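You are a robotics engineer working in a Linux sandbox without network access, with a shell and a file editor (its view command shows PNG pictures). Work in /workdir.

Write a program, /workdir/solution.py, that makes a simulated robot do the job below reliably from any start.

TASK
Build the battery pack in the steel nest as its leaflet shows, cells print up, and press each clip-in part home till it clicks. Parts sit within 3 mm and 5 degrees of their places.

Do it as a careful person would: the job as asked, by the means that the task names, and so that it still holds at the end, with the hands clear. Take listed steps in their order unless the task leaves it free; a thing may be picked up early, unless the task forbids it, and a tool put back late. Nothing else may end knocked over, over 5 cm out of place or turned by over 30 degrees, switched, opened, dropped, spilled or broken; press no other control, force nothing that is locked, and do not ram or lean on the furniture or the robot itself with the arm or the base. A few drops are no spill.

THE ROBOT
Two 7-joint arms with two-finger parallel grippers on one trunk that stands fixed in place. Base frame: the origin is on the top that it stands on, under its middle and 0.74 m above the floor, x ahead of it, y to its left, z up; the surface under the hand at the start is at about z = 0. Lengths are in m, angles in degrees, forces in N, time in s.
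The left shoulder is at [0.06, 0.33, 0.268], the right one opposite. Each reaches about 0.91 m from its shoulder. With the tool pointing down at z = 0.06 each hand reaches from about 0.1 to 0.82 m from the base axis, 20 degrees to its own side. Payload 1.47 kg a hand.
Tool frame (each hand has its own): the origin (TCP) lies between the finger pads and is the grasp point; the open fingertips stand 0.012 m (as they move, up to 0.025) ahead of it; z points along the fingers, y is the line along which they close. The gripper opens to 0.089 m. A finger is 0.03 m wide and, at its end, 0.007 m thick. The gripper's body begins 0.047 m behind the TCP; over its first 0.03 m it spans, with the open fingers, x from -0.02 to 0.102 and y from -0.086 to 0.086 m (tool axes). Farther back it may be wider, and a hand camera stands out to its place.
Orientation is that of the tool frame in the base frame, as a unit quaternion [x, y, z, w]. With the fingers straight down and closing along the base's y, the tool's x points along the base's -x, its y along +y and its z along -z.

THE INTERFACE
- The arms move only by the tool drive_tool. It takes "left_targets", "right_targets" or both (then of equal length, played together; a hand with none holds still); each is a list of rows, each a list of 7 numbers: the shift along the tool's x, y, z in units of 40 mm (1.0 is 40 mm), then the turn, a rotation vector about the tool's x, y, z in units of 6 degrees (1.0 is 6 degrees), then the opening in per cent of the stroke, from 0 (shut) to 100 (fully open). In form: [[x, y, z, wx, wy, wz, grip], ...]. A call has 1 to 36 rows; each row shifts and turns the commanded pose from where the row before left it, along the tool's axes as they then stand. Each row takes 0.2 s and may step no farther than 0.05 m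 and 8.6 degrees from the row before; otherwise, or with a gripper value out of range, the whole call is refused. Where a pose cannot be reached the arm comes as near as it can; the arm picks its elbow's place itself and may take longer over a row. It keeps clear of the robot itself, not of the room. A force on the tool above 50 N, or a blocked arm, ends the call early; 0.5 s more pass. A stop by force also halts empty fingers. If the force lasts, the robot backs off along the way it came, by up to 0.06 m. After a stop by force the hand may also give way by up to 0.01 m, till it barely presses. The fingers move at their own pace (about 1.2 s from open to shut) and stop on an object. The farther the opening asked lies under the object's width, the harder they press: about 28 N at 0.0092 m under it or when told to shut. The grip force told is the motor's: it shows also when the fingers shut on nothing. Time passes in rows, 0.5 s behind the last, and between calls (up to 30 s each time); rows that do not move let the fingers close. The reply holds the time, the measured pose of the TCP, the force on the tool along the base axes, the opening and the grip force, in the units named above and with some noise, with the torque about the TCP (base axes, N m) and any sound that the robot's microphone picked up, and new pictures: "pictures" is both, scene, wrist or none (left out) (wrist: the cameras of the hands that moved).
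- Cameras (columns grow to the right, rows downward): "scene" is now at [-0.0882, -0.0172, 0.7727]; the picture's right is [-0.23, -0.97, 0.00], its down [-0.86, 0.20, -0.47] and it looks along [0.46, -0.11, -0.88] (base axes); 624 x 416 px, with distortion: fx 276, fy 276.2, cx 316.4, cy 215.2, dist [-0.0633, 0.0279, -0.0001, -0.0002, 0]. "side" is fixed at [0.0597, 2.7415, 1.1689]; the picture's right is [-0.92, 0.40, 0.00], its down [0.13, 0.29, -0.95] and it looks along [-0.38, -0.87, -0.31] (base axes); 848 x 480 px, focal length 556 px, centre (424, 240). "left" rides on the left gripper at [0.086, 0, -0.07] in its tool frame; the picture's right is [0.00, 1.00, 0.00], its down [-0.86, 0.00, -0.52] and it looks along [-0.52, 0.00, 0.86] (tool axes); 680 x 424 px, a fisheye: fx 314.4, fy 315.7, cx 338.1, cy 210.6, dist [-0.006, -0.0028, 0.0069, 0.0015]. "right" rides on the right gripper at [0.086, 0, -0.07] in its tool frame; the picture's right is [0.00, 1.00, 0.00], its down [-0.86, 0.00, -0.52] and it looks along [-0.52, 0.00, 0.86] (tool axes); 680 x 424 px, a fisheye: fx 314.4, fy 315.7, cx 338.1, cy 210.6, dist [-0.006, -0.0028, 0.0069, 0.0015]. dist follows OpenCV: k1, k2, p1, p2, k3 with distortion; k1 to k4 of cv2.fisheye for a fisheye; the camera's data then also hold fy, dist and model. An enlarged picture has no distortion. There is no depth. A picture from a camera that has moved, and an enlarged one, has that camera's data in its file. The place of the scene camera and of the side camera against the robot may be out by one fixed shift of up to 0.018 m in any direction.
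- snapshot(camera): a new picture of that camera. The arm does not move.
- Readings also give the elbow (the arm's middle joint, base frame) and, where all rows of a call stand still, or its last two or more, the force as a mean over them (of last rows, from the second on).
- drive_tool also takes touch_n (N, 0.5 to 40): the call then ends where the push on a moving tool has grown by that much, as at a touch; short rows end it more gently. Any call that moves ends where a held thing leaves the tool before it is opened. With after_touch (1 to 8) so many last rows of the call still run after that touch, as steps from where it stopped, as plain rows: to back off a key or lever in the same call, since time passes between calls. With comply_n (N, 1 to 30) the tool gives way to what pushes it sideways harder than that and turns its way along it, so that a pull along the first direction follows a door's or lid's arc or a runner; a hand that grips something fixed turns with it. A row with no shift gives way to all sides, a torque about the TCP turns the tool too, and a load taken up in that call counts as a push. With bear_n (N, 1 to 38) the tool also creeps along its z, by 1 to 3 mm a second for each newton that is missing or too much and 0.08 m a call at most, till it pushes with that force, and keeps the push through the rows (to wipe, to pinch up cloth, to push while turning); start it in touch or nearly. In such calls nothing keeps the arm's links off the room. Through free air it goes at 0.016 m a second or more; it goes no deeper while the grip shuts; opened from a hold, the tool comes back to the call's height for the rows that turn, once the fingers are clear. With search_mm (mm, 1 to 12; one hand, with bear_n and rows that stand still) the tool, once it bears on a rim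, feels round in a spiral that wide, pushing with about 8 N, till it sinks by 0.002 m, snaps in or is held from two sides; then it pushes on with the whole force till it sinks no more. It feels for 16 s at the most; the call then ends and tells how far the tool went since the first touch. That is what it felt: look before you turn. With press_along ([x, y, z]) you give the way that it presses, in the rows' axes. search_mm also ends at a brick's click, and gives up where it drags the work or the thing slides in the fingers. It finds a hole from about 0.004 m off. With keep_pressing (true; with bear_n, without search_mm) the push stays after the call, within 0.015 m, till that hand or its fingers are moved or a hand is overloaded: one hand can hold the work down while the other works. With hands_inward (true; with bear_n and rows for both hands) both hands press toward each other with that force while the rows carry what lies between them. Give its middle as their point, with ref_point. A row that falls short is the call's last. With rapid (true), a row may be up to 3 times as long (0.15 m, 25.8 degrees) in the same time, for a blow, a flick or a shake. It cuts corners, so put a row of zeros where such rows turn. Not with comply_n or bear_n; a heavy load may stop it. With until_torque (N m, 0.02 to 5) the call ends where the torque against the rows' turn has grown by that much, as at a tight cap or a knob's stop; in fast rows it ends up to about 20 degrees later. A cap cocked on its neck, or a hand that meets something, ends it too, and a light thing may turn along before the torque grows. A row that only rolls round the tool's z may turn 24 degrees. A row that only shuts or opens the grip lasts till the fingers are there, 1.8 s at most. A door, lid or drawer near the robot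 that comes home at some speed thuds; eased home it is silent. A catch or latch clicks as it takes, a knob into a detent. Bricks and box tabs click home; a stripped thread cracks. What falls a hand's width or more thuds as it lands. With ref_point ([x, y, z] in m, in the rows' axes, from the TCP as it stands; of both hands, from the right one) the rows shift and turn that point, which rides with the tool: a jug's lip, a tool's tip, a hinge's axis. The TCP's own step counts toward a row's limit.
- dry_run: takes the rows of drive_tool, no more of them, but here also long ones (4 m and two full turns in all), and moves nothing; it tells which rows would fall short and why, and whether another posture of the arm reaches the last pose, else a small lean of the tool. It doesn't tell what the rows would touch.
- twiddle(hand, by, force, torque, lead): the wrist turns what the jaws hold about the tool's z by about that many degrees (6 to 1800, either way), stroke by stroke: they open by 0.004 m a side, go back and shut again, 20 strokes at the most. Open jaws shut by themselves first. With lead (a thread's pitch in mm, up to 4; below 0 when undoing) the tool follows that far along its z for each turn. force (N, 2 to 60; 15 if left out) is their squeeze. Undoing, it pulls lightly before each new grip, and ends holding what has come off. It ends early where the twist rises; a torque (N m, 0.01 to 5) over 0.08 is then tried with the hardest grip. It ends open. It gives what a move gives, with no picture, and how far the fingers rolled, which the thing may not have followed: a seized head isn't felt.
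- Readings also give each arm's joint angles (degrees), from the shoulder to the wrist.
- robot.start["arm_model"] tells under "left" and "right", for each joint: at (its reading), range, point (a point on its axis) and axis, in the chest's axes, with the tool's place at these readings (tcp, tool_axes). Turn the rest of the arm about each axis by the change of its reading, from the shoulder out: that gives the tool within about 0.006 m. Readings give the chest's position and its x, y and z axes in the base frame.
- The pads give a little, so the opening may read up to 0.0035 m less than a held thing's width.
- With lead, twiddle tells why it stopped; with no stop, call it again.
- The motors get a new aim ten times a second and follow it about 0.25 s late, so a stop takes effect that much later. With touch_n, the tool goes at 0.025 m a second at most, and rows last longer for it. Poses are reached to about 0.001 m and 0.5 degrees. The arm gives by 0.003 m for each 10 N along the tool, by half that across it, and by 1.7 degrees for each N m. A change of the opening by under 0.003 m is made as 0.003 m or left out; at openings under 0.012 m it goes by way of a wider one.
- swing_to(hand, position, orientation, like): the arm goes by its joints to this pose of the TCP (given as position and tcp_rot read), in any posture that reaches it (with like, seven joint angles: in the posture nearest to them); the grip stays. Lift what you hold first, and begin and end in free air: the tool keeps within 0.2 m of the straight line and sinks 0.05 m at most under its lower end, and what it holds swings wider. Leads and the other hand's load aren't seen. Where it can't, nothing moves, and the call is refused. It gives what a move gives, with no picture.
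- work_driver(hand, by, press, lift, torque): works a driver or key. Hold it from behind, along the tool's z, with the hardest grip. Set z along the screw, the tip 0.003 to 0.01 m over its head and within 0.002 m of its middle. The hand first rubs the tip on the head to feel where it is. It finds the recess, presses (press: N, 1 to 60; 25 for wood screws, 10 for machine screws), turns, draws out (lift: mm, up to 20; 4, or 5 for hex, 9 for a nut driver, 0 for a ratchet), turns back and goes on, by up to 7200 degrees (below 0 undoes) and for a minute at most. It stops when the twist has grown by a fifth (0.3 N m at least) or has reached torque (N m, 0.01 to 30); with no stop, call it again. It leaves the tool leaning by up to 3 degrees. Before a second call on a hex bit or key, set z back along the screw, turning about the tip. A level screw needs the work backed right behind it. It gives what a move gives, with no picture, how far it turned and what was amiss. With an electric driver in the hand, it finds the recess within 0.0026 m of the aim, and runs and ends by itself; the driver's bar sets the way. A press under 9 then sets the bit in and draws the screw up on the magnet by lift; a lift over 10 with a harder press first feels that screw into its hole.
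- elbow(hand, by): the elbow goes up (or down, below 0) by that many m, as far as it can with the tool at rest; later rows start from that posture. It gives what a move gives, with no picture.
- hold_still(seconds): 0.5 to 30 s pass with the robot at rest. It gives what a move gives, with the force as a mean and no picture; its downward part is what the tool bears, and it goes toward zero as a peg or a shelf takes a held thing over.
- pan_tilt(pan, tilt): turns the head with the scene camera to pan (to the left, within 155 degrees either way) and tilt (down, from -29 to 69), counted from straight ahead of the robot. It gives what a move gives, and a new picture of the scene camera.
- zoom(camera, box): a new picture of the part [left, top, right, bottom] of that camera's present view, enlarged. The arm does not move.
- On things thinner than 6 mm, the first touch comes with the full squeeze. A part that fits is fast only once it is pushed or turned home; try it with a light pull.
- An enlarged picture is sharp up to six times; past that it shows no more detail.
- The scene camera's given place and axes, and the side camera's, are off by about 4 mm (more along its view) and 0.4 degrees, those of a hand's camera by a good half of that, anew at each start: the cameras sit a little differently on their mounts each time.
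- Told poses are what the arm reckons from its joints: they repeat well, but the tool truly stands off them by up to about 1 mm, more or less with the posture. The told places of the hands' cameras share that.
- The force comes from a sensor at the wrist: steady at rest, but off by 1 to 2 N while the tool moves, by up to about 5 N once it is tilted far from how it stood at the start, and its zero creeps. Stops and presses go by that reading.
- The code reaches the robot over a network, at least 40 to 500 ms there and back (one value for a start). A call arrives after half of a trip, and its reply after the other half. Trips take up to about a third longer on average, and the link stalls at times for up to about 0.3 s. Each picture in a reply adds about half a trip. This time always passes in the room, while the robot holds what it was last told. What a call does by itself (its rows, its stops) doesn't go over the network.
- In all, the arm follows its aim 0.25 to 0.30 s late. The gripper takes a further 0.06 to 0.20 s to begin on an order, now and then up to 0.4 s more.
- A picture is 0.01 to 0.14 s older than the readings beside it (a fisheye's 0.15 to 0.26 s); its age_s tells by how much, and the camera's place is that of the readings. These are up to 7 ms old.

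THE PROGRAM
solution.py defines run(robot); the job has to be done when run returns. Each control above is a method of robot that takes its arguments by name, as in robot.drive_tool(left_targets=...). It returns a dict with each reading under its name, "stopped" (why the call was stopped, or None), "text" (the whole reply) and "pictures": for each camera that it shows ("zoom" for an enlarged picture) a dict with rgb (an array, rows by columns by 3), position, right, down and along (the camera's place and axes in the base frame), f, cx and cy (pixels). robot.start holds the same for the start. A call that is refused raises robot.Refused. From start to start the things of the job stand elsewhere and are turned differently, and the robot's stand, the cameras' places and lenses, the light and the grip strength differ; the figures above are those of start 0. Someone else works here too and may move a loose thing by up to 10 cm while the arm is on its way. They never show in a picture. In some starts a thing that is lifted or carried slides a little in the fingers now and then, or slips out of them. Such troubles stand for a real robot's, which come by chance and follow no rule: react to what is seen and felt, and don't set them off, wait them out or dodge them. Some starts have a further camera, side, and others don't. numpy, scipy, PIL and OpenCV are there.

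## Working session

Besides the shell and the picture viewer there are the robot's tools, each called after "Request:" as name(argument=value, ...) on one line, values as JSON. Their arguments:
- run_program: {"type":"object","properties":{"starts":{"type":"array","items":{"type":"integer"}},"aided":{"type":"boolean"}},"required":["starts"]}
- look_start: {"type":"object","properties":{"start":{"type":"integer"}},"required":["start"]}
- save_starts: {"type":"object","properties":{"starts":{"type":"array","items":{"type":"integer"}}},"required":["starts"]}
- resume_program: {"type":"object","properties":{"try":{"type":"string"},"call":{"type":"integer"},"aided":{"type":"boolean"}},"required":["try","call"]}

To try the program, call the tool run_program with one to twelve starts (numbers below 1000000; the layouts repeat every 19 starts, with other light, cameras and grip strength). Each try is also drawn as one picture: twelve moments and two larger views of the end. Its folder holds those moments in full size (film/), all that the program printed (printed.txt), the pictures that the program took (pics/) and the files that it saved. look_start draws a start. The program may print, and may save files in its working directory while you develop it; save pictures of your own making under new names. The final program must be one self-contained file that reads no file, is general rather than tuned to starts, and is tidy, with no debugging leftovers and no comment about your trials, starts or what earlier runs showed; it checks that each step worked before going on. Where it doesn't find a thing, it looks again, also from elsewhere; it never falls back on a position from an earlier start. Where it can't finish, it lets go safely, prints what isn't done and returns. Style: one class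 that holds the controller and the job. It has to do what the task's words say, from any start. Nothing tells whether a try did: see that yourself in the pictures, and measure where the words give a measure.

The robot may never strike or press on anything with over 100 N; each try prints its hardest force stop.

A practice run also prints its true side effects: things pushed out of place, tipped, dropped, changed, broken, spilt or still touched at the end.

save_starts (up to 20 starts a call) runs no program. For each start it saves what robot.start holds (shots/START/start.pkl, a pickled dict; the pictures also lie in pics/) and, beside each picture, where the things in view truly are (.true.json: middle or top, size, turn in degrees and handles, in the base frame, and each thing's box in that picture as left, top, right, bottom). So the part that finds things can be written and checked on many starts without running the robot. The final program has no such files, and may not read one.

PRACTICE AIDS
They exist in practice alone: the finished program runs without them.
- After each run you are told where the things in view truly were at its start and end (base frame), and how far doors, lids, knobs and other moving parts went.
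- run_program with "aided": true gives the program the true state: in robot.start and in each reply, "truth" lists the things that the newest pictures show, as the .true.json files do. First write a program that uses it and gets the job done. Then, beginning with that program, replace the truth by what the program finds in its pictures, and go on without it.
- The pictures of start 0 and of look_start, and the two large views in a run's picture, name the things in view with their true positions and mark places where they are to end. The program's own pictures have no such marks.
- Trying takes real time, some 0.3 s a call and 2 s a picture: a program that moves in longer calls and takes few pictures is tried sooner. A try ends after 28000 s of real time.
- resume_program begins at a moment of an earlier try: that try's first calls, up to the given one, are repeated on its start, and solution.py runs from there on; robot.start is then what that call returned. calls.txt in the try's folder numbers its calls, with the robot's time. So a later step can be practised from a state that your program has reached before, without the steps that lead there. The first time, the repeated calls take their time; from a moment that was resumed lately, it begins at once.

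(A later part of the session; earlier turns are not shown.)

```bash
cd /workdir/dev; cat src/80_handle*
```

```text
    # ------------------------------------------------------------------------- handling parts

    def feel(self, hand, goal, force=3.0, step=1.5):
        """Moves gently toward the goal till something is in the way. Gives how far short of the goal that is."""
        way = unit((goal - self.aim[hand])[:3, 3])
        self.drive(hand, [goal], step, touch_n=force)
        return max(0, (goal - self.tool(hand))[:3, 3] @ way - RECOIL) if self.reading["stopped"] else 0

    def bear_down(self, hand, goal, limit):
        """Pushes down toward the goal, harder and harder up to the limit or till something has clicked, and eases off again.

        The arm gives under the load, sideways too, so it is steered to keep the push on its line.
        """
        start, unloaded, clicks = self.aim[hand], self.force(hand), self.clicks
        for _ in range(18):
            force, tool = self.force(hand) - unloaded, self.tool(hand)
            if tool[2, 3] < goal[2, 3] or force[2] > (limit - 1 if self.clicks == clicks else 12):
                break
            line = goal if self.load else blend(start, goal, np.clip(force[2] / 10, 0, 1))
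            step = 0.9 * (line - tool)[:3, 3] + (0 if self.load else GIVE * force)
            step[2] = -GIVE[2] * min(7, limit - force[2])
            aim = shifted(self.aim[hand], step)
            self.call("drive_tool", **{hand + "_targets": self.rows(hand, [aim] * 3, 1, 8)})
            self.aim[hand] = self.tool(hand) if self.reading["stopped"] else aim
            if self.reading["stopped"]:
                break
        self.drive(hand, [pose(self.tool(hand)[:3, 3], goal[:3, :3])], 4)

    def close_up(self, hand, shape, where):
        return self.photo(hand, carry(where, shape.middle[None])[0], shape.size / 2 + 12)

    def holding(self):
        """Whether something keeps the working hand's fingers from closing as far as they were told to."""
        hand = self.working
        return self.reading[hand + "_grasp_force"] > 2 and self.gap(hand) > self.opening[hand] + 0.5

    def pick(self, part, plan):
        """Takes the part as planned and lifts it. False if it isn't in the hand then."""
        hand, shape, grasp = plan.hand, SHAPES[part.kind], plan.grasp
        up = unit(Z - grasp[2, 1] * grasp[:3, 1])
        lift = up * max(30, np.ptp(carry(part.pose, shape.corners)[:, 2]) + 14)
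        if not self.take_over(hand):
            return False
        self.set_opening(hand, plan.width + 2 * SIDE_ROOM)
        if not self.travel(hand, shifted(grasp, lift), plan.joints, [grasp]):
            return False
        upright = np.abs(part.pose[2, :3])
        match = self.fit(shape, part.pose, [self.close_up(hand, shape, part.pose)], self.scenery(without=part), 4,
                         np.r_[3 - 2 * upright, 0.3 + 3 * upright], FIXED)
        if match.edges < 0.55 or apart(shape, match.pose, part.pose) > 6:
            return False
        grasp = match.pose @ inv(part.pose) @ grasp
        tips = carry(plan.grasp, wire_points(fingertips(self.opening[hand]), 4))
        room = np.min(tips[:, 2] - self.relief(0, without=part)(tips)) / up[2]
        self.drive(hand, [shifted(grasp, lift * 0.6)])
        clear = self.feel(hand, shifted(grasp, 4 * up)) < 1
        beyond = room + 2 if room < 3 else 0
        short = self.feel(hand, shifted(grasp, -beyond * up), 2.5, 0.6) if clear else np.inf
        if short > beyond + 2.5:
            self.drive(hand, [shifted(grasp, lift)])
            return False
        if self.reading["stopped"]:
            grasp = shifted(grasp, (short - beyond + (room if beyond else LEAST_ROOM)) * up)
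        self.drive(hand, [grasp])
        self.set_opening(hand, max(0, plan.width - SQUEEZE[part.kind]))
        while plan.rough and self.opening[hand] > 0 and self.reading[hand + "_grasp_force"] < (3 if part.kind in SOFT else 9):
            self.set_opening(hand, max(0, self.opening[hand] - 4))
        if not self.holding() or self.gap(hand) > plan.width + 3:
            self.set_opening(hand, plan.width + 2 * SIDE_ROOM)
            self.drive(hand, [shifted(grasp, lift)], 10)
            return False
        self.load = Record(hand=hand, part=part, pose=inv(plan.grip), width=plan.width, plan=plan)
        self.drive(hand, [shifted(grasp, lift)], 8)
        return True

    def measure_load(self):
        """Finds how the part lies in the hand, also if it has slid or turned there. False if that doesn't show."""
        load, shape = self.load, SHAPES[self.load.part.kind]
        if load.plan.rough:
            return self.holding()
        view = self.close_up(load.hand, shape, self.tool(load.hand) @ load.pose)
        closing = np.abs(load.pose[1, :3])
        if load.part.kind in SOFT:
            squashed = np.diag([*(1 - np.round(closing) * (1 - self.gap(load.hand) / load.width)), 1])
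            shape = shape_of(placed(shape.solids, pose(shape.middle) @ squashed @ pose(-shape.middle)))

        def best_of(slides, play):
            pivot, slack = pose((0, 0, finger_reach(load.width) - 5)), np.r_[play - (play - 0.4) * closing, 0.7 + 4 * play * closing]
            starts = [view.tool @ pivot @ pose((x, 0, z), pitch * Y) @ inv(pivot) @ load.pose for x, z, pitch in slides]
            return max((self.fit(shape, start, [view], [], 3, slack, FIXED) for start in starts),
                       key=lambda match: match.evidence + 0.3 * match.colour - 0.003 * match.strain
                       - 0.4 * apart(shape, match.pose, view.tool @ load.pose) / shape.size)
        match = best_of([(0, 0, 0)], 1.0)
        if match.edges < 0.85 or match.strain > 3:
            match = best_of([(0, 0, 0), (-2.5, 0, 0), (2.5, 0, 0), (0, 0, -7), (0, 0, 7)], 1.5)
        if match.edges < 0.72:
            match = best_of(lattice((-6, 0, 6), (-6, 0, 6), (-30, -15, 0, 15, 30)), 3.0)
        if match.edges > 0.55:
            load.pose = inv(view.tool) @ match.pose
        return match.edges > 0.55 and self.holding()

    def load_solids(self):
        return placed(DRAWINGS[self.load.part.kind], self.load.pose) if self.load else []

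    def over(self, hand, target):
        """The tool's pose straight above the target at which the fingers and their load clear all round there."""
        points = carry(target, wire_points(fingertips(self.opening[hand]) + self.load_solids(), 8))
        return shifted(target, max(10, 10 + np.max(self.relief(45)(points) - points[:, 2])) * Z)

    def sight(self, target, joints, goal):
        """Takes the load to where the camera sees the goal's landmark well on the way to the target. Gives the landmark's pose."""
        hand, shape = self.load.hand, goal.landmark
        above, lens = self.over(hand, target), self.robot.start["pictures"][hand]
        screens = finger_solids(self.gap(hand)) + HAND_BODY[:1] + self.load_solids()

        def worth(tool):
            view = Record(rgb=lens["rgb"], f=lens["f"], centre=np.array([lens["cx"], lens["cy"]]),
                          camera=tool @ self.mount[hand], tool=tool, screens=screens)
            facing = outline_seen(shape.edges, carry(inv(goal.origin), view.camera[None, :3, 3])[0])[1]
            shown = self.in_sight(shape, goal.origin, view, self.screens(view, []), shape.edges.points)
            return np.sqrt(np.mean(shown & facing)) - norm((tool - above)[:3, 3]) / 400
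        sideways = unit(target[:3, 1] * [1, 1, 0])
        for tool in sorted((shifted(above, by * sideways + abs(by) / 3 * Z) for by in (0, -55, 55)), key=worth, reverse=True):
            if self.holding() and self.travel(hand, tool, joints, [above, target]):
                view = self.close_up(hand, shape, goal.origin)
                view.screens = screens
                match = self.fit(shape, goal.origin, [view], [], 5, (4, 4, 1.5, 0.15, 0.15, 1.5), FIXED)
                if match.edges > 0.5:
                    return match.pose
        return None

    def land(self, aimed):
        """Lowers the load onto the aimed pose. Gives how far above that it comes to rest."""
        hand = self.load.hand
        self.drive(hand, [shifted(aimed, (self.aim[hand] - aimed)[2, 3] * Z)])
        return self.feel(hand, shifted(aimed, -1.5 * Z), 4, 1.2) - 1.5

    def insert(self, target, slack, force):
        """Lowers the load to the target, feeling round for the way in if it lands high. False if it finds none."""
        hand, clicks, heights = self.load.hand, self.clicks, []
        self.drive(hand, [self.over(hand, target)], 15)
        aims = [shifted(target, self.nest[:3, :3] @ offset) for offset in PROBES]
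        for aimed in aims:
            heights.append(self.land(aimed))
            if self.clicks > clicks or not self.holding() or heights[-1] < slack / 2 and not force:
                return self.clicks > clicks or self.holding()
            if force and heights[-1] < slack + 1:
                self.bear_down(hand, shifted(aimed, 1.5 * Z), force)
                return True
            self.drive(hand, [shifted(aimed, (heights[-1] + 3.5) * Z)])
        if min(heights) < slack and self.land(aims[np.argmin(heights)]) < slack and self.holding():
            return True
        self.drive(hand, [self.over(hand, target)], 8)
        return False

    def ways_to(self, goals):
        """The goals' poses that the load can be brought to as it lies in the hand now, the best first."""
        hand, part, ways = self.load.hand, self.load.part, []
        for goal in goals:
            tools, widths = goal.poses @ inv(self.load.pose), np.full(len(goal.poses), self.load.width)
            joints, cost = self.awkwardness(part, hand, tools, widths)
            cost += self.tightness(part, shifted(tools, (goal.short + (1.5 if goal.landmark else 3)) * Z), widths, margin=0)
            cost += goal.costs + np.abs(joints - self.joints(hand)).max(1) / 250
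            ways += [Record(goal=goal, pose=goal.poses[k], tool=tools[k], joints=joints[k], cost=cost[k])
                     for k in np.flatnonzero(np.isfinite(cost))]
        return sorted(ways, key=lambda way: way.cost)

    def bring(self, goals):
        """Takes the load to the best of the goals and lets go of it there. False if it is still in the hand, or lost."""
        hand, part, unreached = self.load.hand, self.load.part, 0
        for _ in range(3):
            ways = self.ways_to(goals)[unreached:] if self.holding() else []
            if not ways:
                break
            way, slack, force, shift = ways[0], 2 * (8 + ways[0].goal.short), None, np.eye(4)
            if way.goal.landmark:
                origin = self.sight(way.tool, way.joints, way.goal)
                if origin is None:
                    unreached += 1
                    continue
                slack, force, shift = SLACK[part.kind], SETTING_FORCE.get(part.kind), origin @ inv(way.goal.origin)
            elif not self.travel(hand, self.over(hand, way.tool), way.joints, [way.tool]):
                unreached += 1
                continue
            before = self.load.pose
            if not self.measure_load():
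                break
            slid = apart(SHAPES[part.kind], before, self.load.pose)
            fits = slid < 2 or slid < 5 and any(np.allclose(other.pose, way.pose) for other in self.ways_to([way.goal]))
            if fits and self.insert(shift @ way.pose @ inv(self.load.pose), slack, force):
                self.let_go()
                return True
        return False

    def let_go(self):
        """Opens the fingers and draws them up and away."""
        hand, part, width = self.load.hand, self.load.part, self.load.width
        part.pose = self.tool(hand) @ self.load.pose
        self.load = None
        self.set_opening(hand, width + 2 * SIDE_ROOM)
        here = self.aim[hand]
        self.drive(hand, [shifted(here, (self.over(hand, here) - here)[2, 3] * unit(Z - here[2, 1] * here[:3, 1]))], 8)

    def put_away(self):
        """Frees the hand: sets the load down on the kit board, or else where it was taken from, or notes that it is lost."""
        hand, part, plan = self.load.hand, self.load.part, self.load.plan
        goals = [Record(**{**vars(goal), "costs": goal.costs + 3 * turns}) for turns in range(3) for goal in self.stages(part, hand, turns)]
        if self.bring(goals):
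            return
        if self.holding():
            self.travel(hand, shifted(self.over(hand, plan.grasp), 15 * Z), plan.joints)
        if self.holding():
            self.feel(hand, shifted(self.aim[hand], -self.aim[hand][2, 3] * Z))
            self.let_go()
        else:
            part.last_seen = carry(self.tool(hand) @ self.load.pose, SHAPES[part.kind].middle[None])[0] * [1, 1, 0] + 13 * Z
            part.pose, self.load = None, None
            self.drive(hand, [self.over(hand, self.aim[hand])], 8)

    def move(self, part, plan):
        """Carries the plan out. The hand is empty afterwards, whether that worked or not."""
        if not (self.pick(part, plan) and self.measure_load() and self.bring([plan.goal])):
            part.failed.append(plan.grasp)
        if self.load:
            self.put_away()

    def press(self, part):
        """Sets the shut fingertips on top of the part and presses it home, drawing it upright if it leans."""
        shape = SHAPES[part.kind]
        upright = 0.85 * shape.high[2] * (Z - part.pose[:3, 2]) * [1, 1, 0]
        summit = shape.corners[shape.corners[:, 2] > shape.high[2] - 0.5]
        spot = self.pack() @ part.seat @ pose((*(summit.min(0) + summit.max(0))[:2] / 2, shape.high[2]))
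        tools = np.array([spot @ pose(turn=yaw * Z) @ POINTING_DOWN @ pose((x, 0, -finger_reach(0)))
                          for yaw in range(0, 360, 90) for x in (-9, -6, 0, 6, 9)])
        points = carry(tools, wire_points(fingertips(0), 3))
        tight = sum(weight * ((points[..., 2] - self.relief(margin, without=part)(points)).min(1) < 1)
                    for margin, weight in ((1.5, 100), (3.5, 3)))
        for hand in self.hands():
            joints, cost = self.awkwardness(part, hand, tools, np.zeros(len(tools)))
            cost += tight + norm((tools - spot)[:, :2, 3], axis=1) / 4 + np.abs(joints - self.joints(hand)).max(1) / 250
            for k in np.argsort(cost)[:min(3, np.sum(cost < 100))]:
                if not self.take_over(hand):
                    break
                self.set_opening(hand, 0)
                if self.travel(hand, self.over(hand, tools[k]), joints[k], [shifted(tools[k], -15 * Z)]):
                    above = self.aim[hand]
                    if self.feel(hand, shifted(tools[k], -2 * Z)) < SLACK[part.kind] + 6:
                        self.bear_down(hand, shifted(self.aim[hand], upright - 15 * Z), HARDEST_PUSH)
                    self.drive(hand, [above], 8)
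                    return
```

```bash
cd /workdir/dev; cat src/00* src/15* src/30* src/40*
```

```text
"""Builds the battery pack in its steel nest, as the leaflet shows.

Every part is found and measured with the hand cameras, by matching its drawing against the edges
and colours in the pictures. A planner picks a grip that is clear both where the part lies and
where it goes; a part that lies wrong is first stood up on the kit board. Each part is looked at
again in the hand and in its seat, and the clip-in parts are pressed home with the shut fingertips.

Lengths are in mm, angles in degrees, forces in N. A pose is a 4 x 4 matrix.
"""
import functools
import itertools
from types import SimpleNamespace as Record

import cv2
import numpy as np
from numpy.lib.stride_tricks import sliding_window_view
from numpy.linalg import inv, norm
from scipy.spatial.transform import Rotation

# ---------------------------------------------------------------------------------- geometry

X, Y, Z = np.eye(3)
HANDS = ("right", "left")


def pose(at=(0, 0, 0), turn=(0, 0, 0)):
    """A pose from a place and either a rotation vector or a rotation matrix."""
    result = np.eye(4)
    result[:3, 3] = at
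    result[:3, :3] = turn if np.ndim(turn) == 2 else Rotation.from_rotvec(turn, degrees=True).as_matrix()
    return result


def carry(poses, points):
    """The points as one pose, or each of a stack of poses, carries them."""
    return points @ np.swapaxes(poses[..., :3, :3], -1, -2) + poses[..., None, :3, 3]


def shifted(poses, by):
    result = poses.copy()
    result[..., :3, 3] += by
    return result


def turn_between(a, b):
    """The rotation vector from pose a to pose b, in a's axes."""
    return Rotation.from_matrix(a[:3, :3].T @ b[:3, :3]).as_rotvec(degrees=True)


def blend(a, b, share):
    return shifted(a, share * (b[:3, 3] - a[:3, 3])) @ pose(turn=share * turn_between(a, b))


def unit(vectors):
    return vectors / (norm(vectors, axis=-1, keepdims=True) + 1e-12)


def angle_between(a, b):
    return np.degrees(np.arccos(np.clip(np.sum(unit(a) * unit(b), axis=-1), -1, 1)))


def spaced(low, high, step):
    """Evenly spaced values from low to high, both included, at most step apart."""
    return np.linspace(low, high, int(np.ceil(abs(high - low) / step - 1e-9)) + 1)


def lattice(*axes):
    return np.array(list(itertools.product(*axes)), float)


POINTING_DOWN = pose(turn=180 * Y)
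ROLLS = (np.eye(4), pose(turn=180 * Z))


# ------------------------------------------------------------------------------------- grips

SIDE_ROOM = 3.5
LEAST_ROOM = 0.4
RECOIL = 1.0
PROBES = 1.2 * np.array([0 * X, X, -X, Y, -Y])
EXTRA_MOVE = 2.5
HARDEST_PUSH = 47.0
GIVE = np.array([0.15, 0.15, 0.3])

# How far above its seat a part may stand in its socket before it is pressed.
SLACK = {"chassis": 2.0, "cell": 2.0, "spacer pad": 2.0, "protection board": 2.8, "tab bridge": 2.2,
         "terminal block": 2.4, "fuse": 6.3, "cover": 5.0, "terminal cap": 5.0}

# The fuse doesn't stand by itself on its socket, so it is gripped hard and pushed some way in.
SETTING_FORCE = {"fuse": 20}
SQUEEZE = {kind: {"spacer pad": 7, "fuse": 10}.get(kind, 5) for kind in SLACK}


@functools.cache
def sweep_points(width, opening):
    """Points on the fingers' ends as they move between the width and the opening."""
    tip = finger_reach(np.clip(18, width, opening))
    inner, outer = width / 2 + 0.4, opening / 2 + 7.1
    across = spaced(inner, outer, 3.6)
    points = np.vstack([lattice(spaced(-15.5, 15.5, 3.5), across, [tip]), lattice([-15.5, 15.5], across, tip - spaced(3.5, 39, 3.6)),
                        lattice([-7.6, 0, 7.6], [outer + 3.5, outer + 7], tip - spaced(10.3, 39, 7))])
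    return np.vstack([points, points * [1, -1, 1]])


def grips_across(shape, handle, axis):
    """The ways to pinch a handle, given by its corners, along one of the shape's axes."""
    width = np.ptp(handle[:, axis])
    ends = [handle[np.abs(handle[:, axis] - end) < 0.3] for end in (handle[:, axis].min(), handle[:, axis].max())]
    low, high = np.max([end.min(0) for end in ends], axis=0), np.min([end.max(0) for end in ends], axis=0)
    area = np.delete(high - low, axis).prod()
    if width > 65 or area < 8:
        return
    face = (low + high) / 2 + lattice(*[(np.arange(n) + 0.5) / n - 0.5 for n in np.int32(np.clip(2 * (high - low), 1, 30))]) * (high - low)
    for pitch in range(0, 360, 5):
        turn = pose(turn=np.roll(np.eye(3), axis - 1, axis=0)) @ pose(turn=pitch * Y)
        flat, rim, whole = (carry(inv(turn), points - shape.middle) for points in (face, lattice(*zip(low, high)), shape.corners))
        ways = lattice(spaced(-24, 24, 2), rim[:, 2].min() + np.r_[1.5:5:0.5, 5:10, 10:26:2])
        bite = np.minimum(PAD_HALF_WIDTH - np.abs(flat[:, 0] - ways[:, :1]), ways[:, 1:] - flat[:, 2])
        contact = np.clip(bite / 2.5, 0, 1) * area / len(face)
        held = contact.sum(1) + 1e-9
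        lever = norm((contact @ face / held[:, None] - shape.middle)[:, :2], axis=1)
        cost = np.log(120 / np.minimum(held, 120)) + lever / 10 + (ways[:, 0] / 30) ** 2 + 0.2 * (pitch % 90 > 0)
        for k in np.flatnonzero((held > 2.5) & (ways[:, 1] - whole[:, 2].min() < 55)):
            yield pose(shape.middle) @ turn @ pose((ways[k, 0], 0, ways[k, 1] - finger_reach(width))), width, cost[k], 360 * axis + pitch


def grip_table(rows, rough):
    tools, widths, costs, families = (np.array([row[k] for row in rows]) for k in range(4))
    return Record(tools=tools.reshape(-1, 4, 4), widths=widths, costs=costs, families=families, rough=rough)


@functools.lru_cache(maxsize=1)
def grips_on(kind):
    """The ways to take a part between the pads: the tool's poses in its frame, the widths and how poor each hold is.

    Grips of one family differ only in where they take the part, not in the tool's direction. The
    protection board can also be taken by its white socket, with the fingertips just above its chips.
    """
    shape = SHAPES[kind]
    rows = [row for axis in range(3) for row in grips_across(shape, shape.corners, axis)]
    if kind == "protection board":
        handle = np.concatenate([body.corners for body in shape.solids if body.colour == "white"])
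        rows += [(tool, width, cost, family + 1080) for tool, width, cost, family in grips_across(shape, handle, 1)
                 if carry(tool, sweep_points(width, width))[:, 2].min() > handle[:, 2].min() + 1.6]
    return grip_table(rows, rough=False)


def pinches_on(shape, where):
    """Rough grips on a part however it lies: the fingers close level, from any side, on what is between them."""
    rows, points = [], np.vstack([shape.edges.points, shape.faces.points])
    level = where[:2, np.argmin(np.abs(where[2, :3]))]
    facing = pose(carry(where, shape.middle[None])[0], np.degrees(np.arctan2(level[1], level[0])) * Z)
    for family, (yaw, pitch) in enumerate(lattice(range(0, 180, 15), range(-40, 41, 20))):
        turn = inv(where) @ facing @ pose(turn=yaw * Z) @ POINTING_DOWN @ pose(turn=pitch * Y)
        local = carry(inv(turn), points)
        width, skew = np.ceil(np.ptp(local[:, 1])), np.degrees(np.arccos(min(1, np.abs(turn[:3, 1]).max())))
        for x, depth in lattice(spaced(-21, 21, 3), local[:, 2].min() + np.r_[2:6:0.5, 6:16, 16:26:2]) if width <= 65 else ():
            held = local[(np.abs(local[:, 0] - x) < PAD_HALF_WIDTH - 1) & (local[:, 2] < depth - 1)]
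            if len(held) > 5 and np.ptp(held[:, 1]) > 0.7 * width:
                area = np.ptp(held[:, 0]) * np.ptp(held[:, 2]) + 1
                cost = np.log(120 / min(area, 120)) + abs(held[:, 0].mean()) / 10 + (x / 30) ** 2 + (skew / 25) ** 2
                rows.append((turn @ pose((x, (local[:, 1].min() + local[:, 1].max()) / 2, depth - finger_reach(width))), width, cost, family))
    return grip_table(rows, rough=True)


def batches(widths):
    """Each of the finite widths with the indices of the grips that have it, a few hundred at a time."""
    for width in set(widths[np.isfinite(widths)]):
        use = np.flatnonzero(widths == width)
        for first in range(0, len(use), 500):
            yield width, use[first:first + 500]


def turns_to_go(where):
    """How many quarter turns a part that lies like this is from upright."""
    return np.round(angle_between(where[..., :3, 2], Z) / 90)


class PackBuilder:
    def __init__(self, robot):
        self.robot = robot
        self.reading = robot.start
        self.chest = pose(1000 * np.array(robot.start["chest position"]), np.transpose(robot.start["chest axes"]))
        self.aim = {hand: self.tool(hand) for hand in HANDS}
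        self.agreed = dict.fromkeys(HANDS, 1)
        self.opening = dict.fromkeys(HANDS, FULL_OPENING)
        self.mount = {hand: inv(self.aim[hand]) @ camera_pose(robot.start["pictures"][hand]) for hand in HANDS}
        self.calibrated = set()
        self.whites = {hand: [] for hand in HANDS}
        self.working = None
        self.load = None
        self.nest = None
        self.clicks = 0
        self.parts = [Record(kind=kind, seat=pose(place), clips=clips, home=False, pose=None, last_seen=None,
                             mistaken=[], failed=[]) for kind, place, clips in STEPS]


    # ------------------------------------------------------------------------------- the arms

    def call(self, control, **arguments):
        """Calls one of the robot's controls, keeps its readings and counts the clicks that were heard."""
        self.reading = getattr(self.robot, control)(**arguments)
        heard = self.reading["text"].partition("heard:")[2].partition("\n")[0]
        self.clicks += heard.count("snap") + heard.count("click")

    def tool(self, hand):
        """The pose of the tool as the arm last told it."""
        return pose(1000 * np.array(self.reading[hand + "_position"]),
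                    Rotation.from_quat(self.reading[hand + "_tcp_rot"]).as_matrix())

    def joints(self, hand):
        return np.array(self.reading[hand + "_joint angles"])

    def gap(self, hand):
        return 1000 * self.reading[hand + "_opening"]

    def force(self, hand):
        return np.array(self.reading[hand + "_wrist_force"])

    def column(self, hand):
        return carry(self.chest, 1000 * np.array(self.robot.start["arm_model"][hand]["point"][:1]))[0] * [1, 1, 0]

    def forward(self, hand, joints):
        """For each row of joint angles: the tool's pose and the places and axes of the joints."""
        model = self.robot.start["arm_model"][hand]
        frames = np.tile(self.chest, (len(joints), 1, 1))
        places, axes = [], []
        for point, axis, turn in zip(1000 * np.array(model["point"]), unit(np.array(model["axis"])), (joints - model["at"]).T):
            places.append(carry(frames, point[None])[:, 0])
            axes.append(frames[:, :3, :3] @ axis)
            step = np.tile(np.eye(4), (len(joints), 1, 1))
            step[:, :3, :3] = Rotation.from_rotvec(np.outer(turn, axis), degrees=True).as_matrix()
            step[:, :3, 3] = point - step[:, :3, :3] @ point
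            frames = frames @ step
        tool = pose(1000 * np.array(model["tcp"]), Rotation.from_matrix(np.transpose(model["tool_axes"])).as_matrix())
        return frames @ tool, np.stack(places, 1), np.stack(axes, 1)

    def solve(self, hand, goals, joints):
        """Joint angles that reach the goals, found from the given ones, and how awkward each posture is."""
        low, high = np.transpose(self.robot.start["arm_model"][hand]["range"])
        joints = joints.copy()
        for sweep in range(32):
            tools, places, axes = self.forward(hand, joints)
            twist = Rotation.from_matrix(goals[:, :3, :3] @ np.swapaxes(tools[:, :3, :3], 1, 2)).as_rotvec()
            error = np.hstack([(goals - tools)[:, :3, 3] / 300, twist])
            slopes = np.dstack([np.cross(axes, tools[:, None, :3, 3] - places) / 300, axes])
            free = np.clip(np.minimum(joints - low, high - joints) / 25, 0.05, 1) ** 2
            free[:, 6] = 1
            wish = -np.radians(joints) * [0, 0, 0.15, 0, 0.05, 0, 0] * free * (sweep < 24)
            weighted = slopes * free[:, :, None]
            rest = error - np.einsum("nj,njk->nk", wish, slopes)
            pull = np.linalg.solve(np.swapaxes(slopes, 1, 2) @ weighted + 1e-3 * np.eye(6), rest[..., None])
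            step = wish + (weighted @ pull)[..., 0]
            joints += np.degrees(step / np.maximum(1, np.abs(step).max(1, keepdims=True) / 0.5))
            joints[:, 6] = (joints[:, 6] + 180) % 360 - 180
            joints[:, :6] = np.clip(joints[:, :6], low[:6] + 1, high[:6] - 1)
        room = np.minimum(joints - low, high - joints)
        forearm = np.linspace(places[:, 3, :2], places[:, 4, :2], 8)
        cost = (np.sum(np.maximum(0, 1 - room / 18) ** 2, axis=1) * 2 + np.sum((joints[:, [2, 4]] / 130) ** 2, axis=1)
                + np.maximum(0, 1 - joints[:, 3] / 55) * 4 + np.maximum(0, 1 - (places[:, 4, 2] - 60) / 60) * 4)
        clear = np.all([norm(forearm - (x, y), axis=2).min(0) > radius + 70 for x, y, radius, _ in HEAD_POSTS], axis=0)
        return joints, np.where((norm(error, axis=1) < 0.004) & (room[:, [3, 6]].min(1) > 3) & clear, cost, np.inf)

    def postures(self, hand, goals):
        """The most natural posture for each goal and its awkwardness, infinite where there is none."""
        model = self.robot.start["arm_model"][hand]
        side = np.sign(model["axis"][0][2])
        outward = goals[:, :3, 3] - 200 * goals[:, :3, 2] - self.column(hand)
        bearing = side * np.degrees(np.arctan2(outward[:, 1], outward[:, 0]))
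        best, cost = np.zeros((len(goals), 7)), np.full(len(goals), np.inf)
        for seed in POSTURE_SEEDS:
            todo = np.flatnonzero(cost > 1.0)
            if len(todo):
                joints, trial = self.solve(hand, goals[todo], seed + np.outer(bearing[todo], np.eye(7)[0]))
                better = trial < cost[todo]
                best[todo[better]], cost[todo[better]] = joints[better], trial[better]
        return best, cost

    def rows(self, hand, waypoints, step, turn):
        """The rows that take the commanded pose through the waypoints."""
        rows, last = [], self.aim[hand]
        for goal in waypoints:
            shift, twist = goal[:3, 3] - last[:3, 3], turn_between(last, goal)
            count = int(max(1, np.ceil(norm(shift) / step), np.ceil(norm(twist) / turn)))
            for k in range(count):
                along = blend(last, goal, k / count)[:3, :3].T @ shift
                rows.append([*map(float, along / count / 40), *map(float, twist / count / 6),
                             float(np.clip(100 * self.opening[hand] / FULL_OPENING, 0, 100))])
            last = goal
        return rows

    def rehearse(self, hand, waypoints):
        """What the robot says to these waypoints, without moving."""
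        try:
            return self.robot.dry_run(**{hand + "_targets": self.rows(hand, waypoints, 1000, 170)})["text"]
        except self.robot.Refused:
            return "would fall short"

    def drive(self, hand, waypoints, step=40.0, turn=8.0, **options):
        """Moves the tool through the waypoints. False if a touch or anything else ended the move early.

        Rows count from the commanded pose, which the arm doesn't tell, so it is tracked here and
        averaged against the readings.
        """
        rows = self.rows(hand, waypoints, step, turn)
        for first in range(0, len(rows), 36):
            self.call("drive_tool", **{hand + "_targets": rows[first:first + 36]}, **options)
            if self.reading["stopped"]:
                break
        told, goal = self.tool(hand), waypoints[-1]
        astray = norm((told - goal)[:3, 3]) > 2 or norm(turn_between(told, goal)) > 1
        far = norm((goal - self.aim[hand])[:3, 3]) > 100
        self.agreed[hand] = 1 if self.reading["stopped"] or astray or far else min(self.agreed[hand] + 1, 4)
        self.aim[hand] = blend(goal, told, 1 / self.agreed[hand])
        return not self.reading["stopped"] and norm((told - goal)[:3, 3]) < 5 and norm(turn_between(told, goal)) < 3

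    def set_opening(self, hand, opening):
        if opening != self.opening[hand]:
            self.opening[hand] = opening
            self.call("drive_tool", **{hand + "_targets": self.rows(hand, [self.aim[hand]], 40, 8)})

    def leeway(self, hand, points):
        """How far each set of points stays from the robot's own columns, its other arm and its head's pole."""
        posts = np.vstack([HEAD_POSTS] + [np.add(OWN_POSTS if other == hand else OTHER_ARM_POSTS, [*self.column(other), 0]) for other in HANDS])
        return np.min([np.hypot(norm(points[..., :2] - (x, y), axis=-1), np.maximum(0, points[..., 2] - top)).min(-1) - radius
                       for x, y, radius, top in posts], axis=0)

    def route(self, hand, goal, joints):
        """Waypoints that take the hand and its load to the goal: round the robot itself and over everything on the table."""
        start, column = self.aim[hand], self.column(hand)
        swing = joints - self.joints(hand)
        count = int(np.clip(max(norm((goal - start)[:3, 3]) / 36, np.abs(swing).max() / 7.5), 2, 26))
        path, places, _ = self.forward(hand, np.linspace(self.joints(hand), joints, count + 1))
        wrists = places[:, 5] - path[:, :3, 3]
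        path[0], path[-1] = start, goal
        line = np.linspace(start[:3, 3], goal[:3, 3], count + 1) - column
        radii, bearings = norm(line[:, :2], axis=1), np.linspace(*np.arctan2(line[[0, -1], 1], line[[0, -1], 0]), count + 1)
        outward = np.c_[np.cos(bearings), np.sin(bearings), 0 * bearings]
        path[:, :2, 3] = (column + outward * np.maximum(radii, min(280, radii[0], radii[-1]))[:, None])[:, :2]
        path[:, 2, 3] = line[:, 2]
        points = np.vstack([hand_points(self.opening[hand])] + [body.corners for body in self.load_solids()])
        away = unit(X + outward * (outward[:, 1:2] * column[1] > 0))
        for _ in range(20):
            cramped = (self.leeway(hand, carry(path, points)) < 35) | (norm((path[:, :3, 3] + wrists - column)[:, :2], axis=1) < 175)
            path[cramped, :3, 3] += 12 * away[cramped]
        path = np.array([start, *path, goal])
        legs = np.array([[blend(a, b, share) for share in np.linspace(0, 1, 5)] for a, b in zip(path, path[1:])])
        points = carry(legs, points)
        floor = np.maximum(self.relief(20, outskirts=True)(points) + 15, 55)
        needed = np.max(legs[..., 2, 3] + np.max(floor - points[..., 2], axis=-1), axis=1)
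        heights = np.max([path[:, 2, 3], np.r_[needed, 0], np.r_[0, needed]], axis=0)
        path[:, 2, 3] = np.minimum(np.maximum.accumulate(heights), np.maximum.accumulate(heights[::-1])[::-1])
        path = [*path, goal]
        return [way for way, last in zip(path, [start, *path]) if way is goal or not np.allclose(way, last, atol=0.01)]

    def follow(self, hand, goal, joints, then=()):
        """Takes the direct route to the goal if the arm can do that and go on through the further poses. False if not."""
        path = self.route(hand, goal, joints)
        return "fall short" not in self.rehearse(hand, [*path, *then]) and self.drive(hand, path, *((25, 6) if self.load else (40, 8)))

    def open_space(self, hand, tool, joints):
        """A pose out in the open, with its posture, that is easily reached from this pose and posture."""
        spot = [np.clip(tool[0, 3], 340, 400), tool[1, 3], 240]
        downward = Rotation.align_vectors([-Z], [tool[:3, 2]])[0].as_rotvec(degrees=True)
        tools = np.array([pose(spot, share * downward) @ pose(turn=tool[:3, :3]) for share in (0, 0.5, 1)])
        postures, cost = self.solve(hand, tools, np.tile(joints, (len(tools), 1)))
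        best = np.argmin(cost + np.abs(postures - joints).max(1) / 100)
        return tools[best], postures[best]

    def swing(self, hand, goal, joints):
        """Lifts the hand well off the table and lets the arm find its own way into the posture. False if it can't."""
        self.drive(hand, [shifted(self.aim[hand], max(0, 200 - self.aim[hand][2, 3]) * Z)], 25)
        if self.tool(hand)[2, 3] < 150:
            return False
        try:
            self.call("swing_to", hand=hand, position=(goal[:3, 3] / 1000).tolist(), like=joints.tolist(),
                      orientation=Rotation.from_matrix(goal[:3, :3]).as_quat().tolist())
        except self.robot.Refused:
            return False
        self.aim[hand], self.agreed[hand] = self.tool(hand), 1
        return not self.reading["stopped"]

    def travel(self, hand, goal, joints, then=()):
        """Brings the tool to the goal, so that it can go on through the further poses. False if it can't.

        If the arm can't take the direct route, it goes by way of the open space before the robot, and swings round there if need be.
        """
        if self.follow(hand, goal, joints, then):
            return True
        if "no clear posture" in self.rehearse(hand, [goal, *then]):
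            return False
        if self.follow(hand, *self.open_space(hand, self.aim[hand], self.joints(hand))) and self.follow(hand, goal, joints, then):
            return True
        return self.swing(hand, *self.open_space(hand, goal, joints)) and self.follow(hand, goal, joints, then)

    def park(self, hand):
        """Moves the hand out to its own side, clear of the work. False if it can't get there."""
        column = self.column(hand)
        spot = column + [105, 385 * np.sign(column[1]), 330]
        goals = np.array([pose(spot, yaw * Z) @ POINTING_DOWN for yaw in range(0, 360, 30)])
        joints, cost = self.postures(hand, goals)
        order = np.argsort(cost + np.abs(joints - self.joints(hand)).max(1) / 100)
        return any(self.travel(hand, goals[k], joints[k]) for k in order[:3])

    def hands(self):
        """Both hands, the working one first."""
        return sorted(HANDS, key=lambda hand: hand != self.working)

    def take_over(self, hand):
        """Makes this the working hand: the other one leaves the table first. False if that one can't."""
        if hand != self.working and self.park(next(other for other in HANDS if other != hand)):
            self.working = hand
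            self.calibrate(hand)
        return hand == self.working

    # ------------------------------------------------------------------- what is on the table

    def scenery(self, without=None):
        """The solids of everything whose place is known, in the base frame."""
        if self.nest is None:
            return []
        solids = placed(DRAWINGS["kit board"] + DRAWINGS["holders"] + DRAWINGS["nest"], self.nest)
        for part in self.parts:
            if part.pose is not None and part is not without and not (self.load and part is self.load.part):
                solids += placed(DRAWINGS[part.kind], part.pose)
        return solids

    def relief(self, margin, without=None, outskirts=False, columns=False):
        """A function that gives the height of what stands under points, with everything widened by the margin."""
        solids = self.scenery(without)
        if outskirts:
            solids += placed(OUTSKIRTS, self.nest) if self.nest is not None else UNEXPLORED
        if columns:
            solids += placed(HEAD_POLE, np.eye(4)) + [s for hand in HANDS for s in placed(ARM_COLUMN, pose(self.column(hand)))]
        corners = np.concatenate([np.array([[300.0, 0, 0]])] + [body.corners for body in solids])[:, :2]
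        corner, far = np.maximum(corners.min(0) - margin - 9, [-300, -1100]), np.minimum(corners.max(0) + margin + 9, 900)
        cell = max(0.4, margin / 5)
        heights = np.full(np.int32((far - corner) / cell)[::-1], 0 if self.nest is None else self.nest[2, 3] - 8, np.float32)
        for body in sorted(solids, key=lambda s: s.corners[:, 2].max()):
            outline = cv2.convexHull(np.int32(16 * (body.corners[:, :2] - corner) / cell))
            top = float(body.corners[:, 2].max())
            cv2.fillConvexPoly(heights, outline, top, shift=4)
            if margin > 0:
                cv2.polylines(heights, [outline], True, top, max(1, round(2 * margin / cell)), shift=4)

        def under(points):
            at = np.clip(((points[..., :2] - corner) / cell + 0.5).astype(int), 0, np.array(heights.shape[::-1]) - 1)
            return heights[at[..., 1], at[..., 0]]
        return under
```

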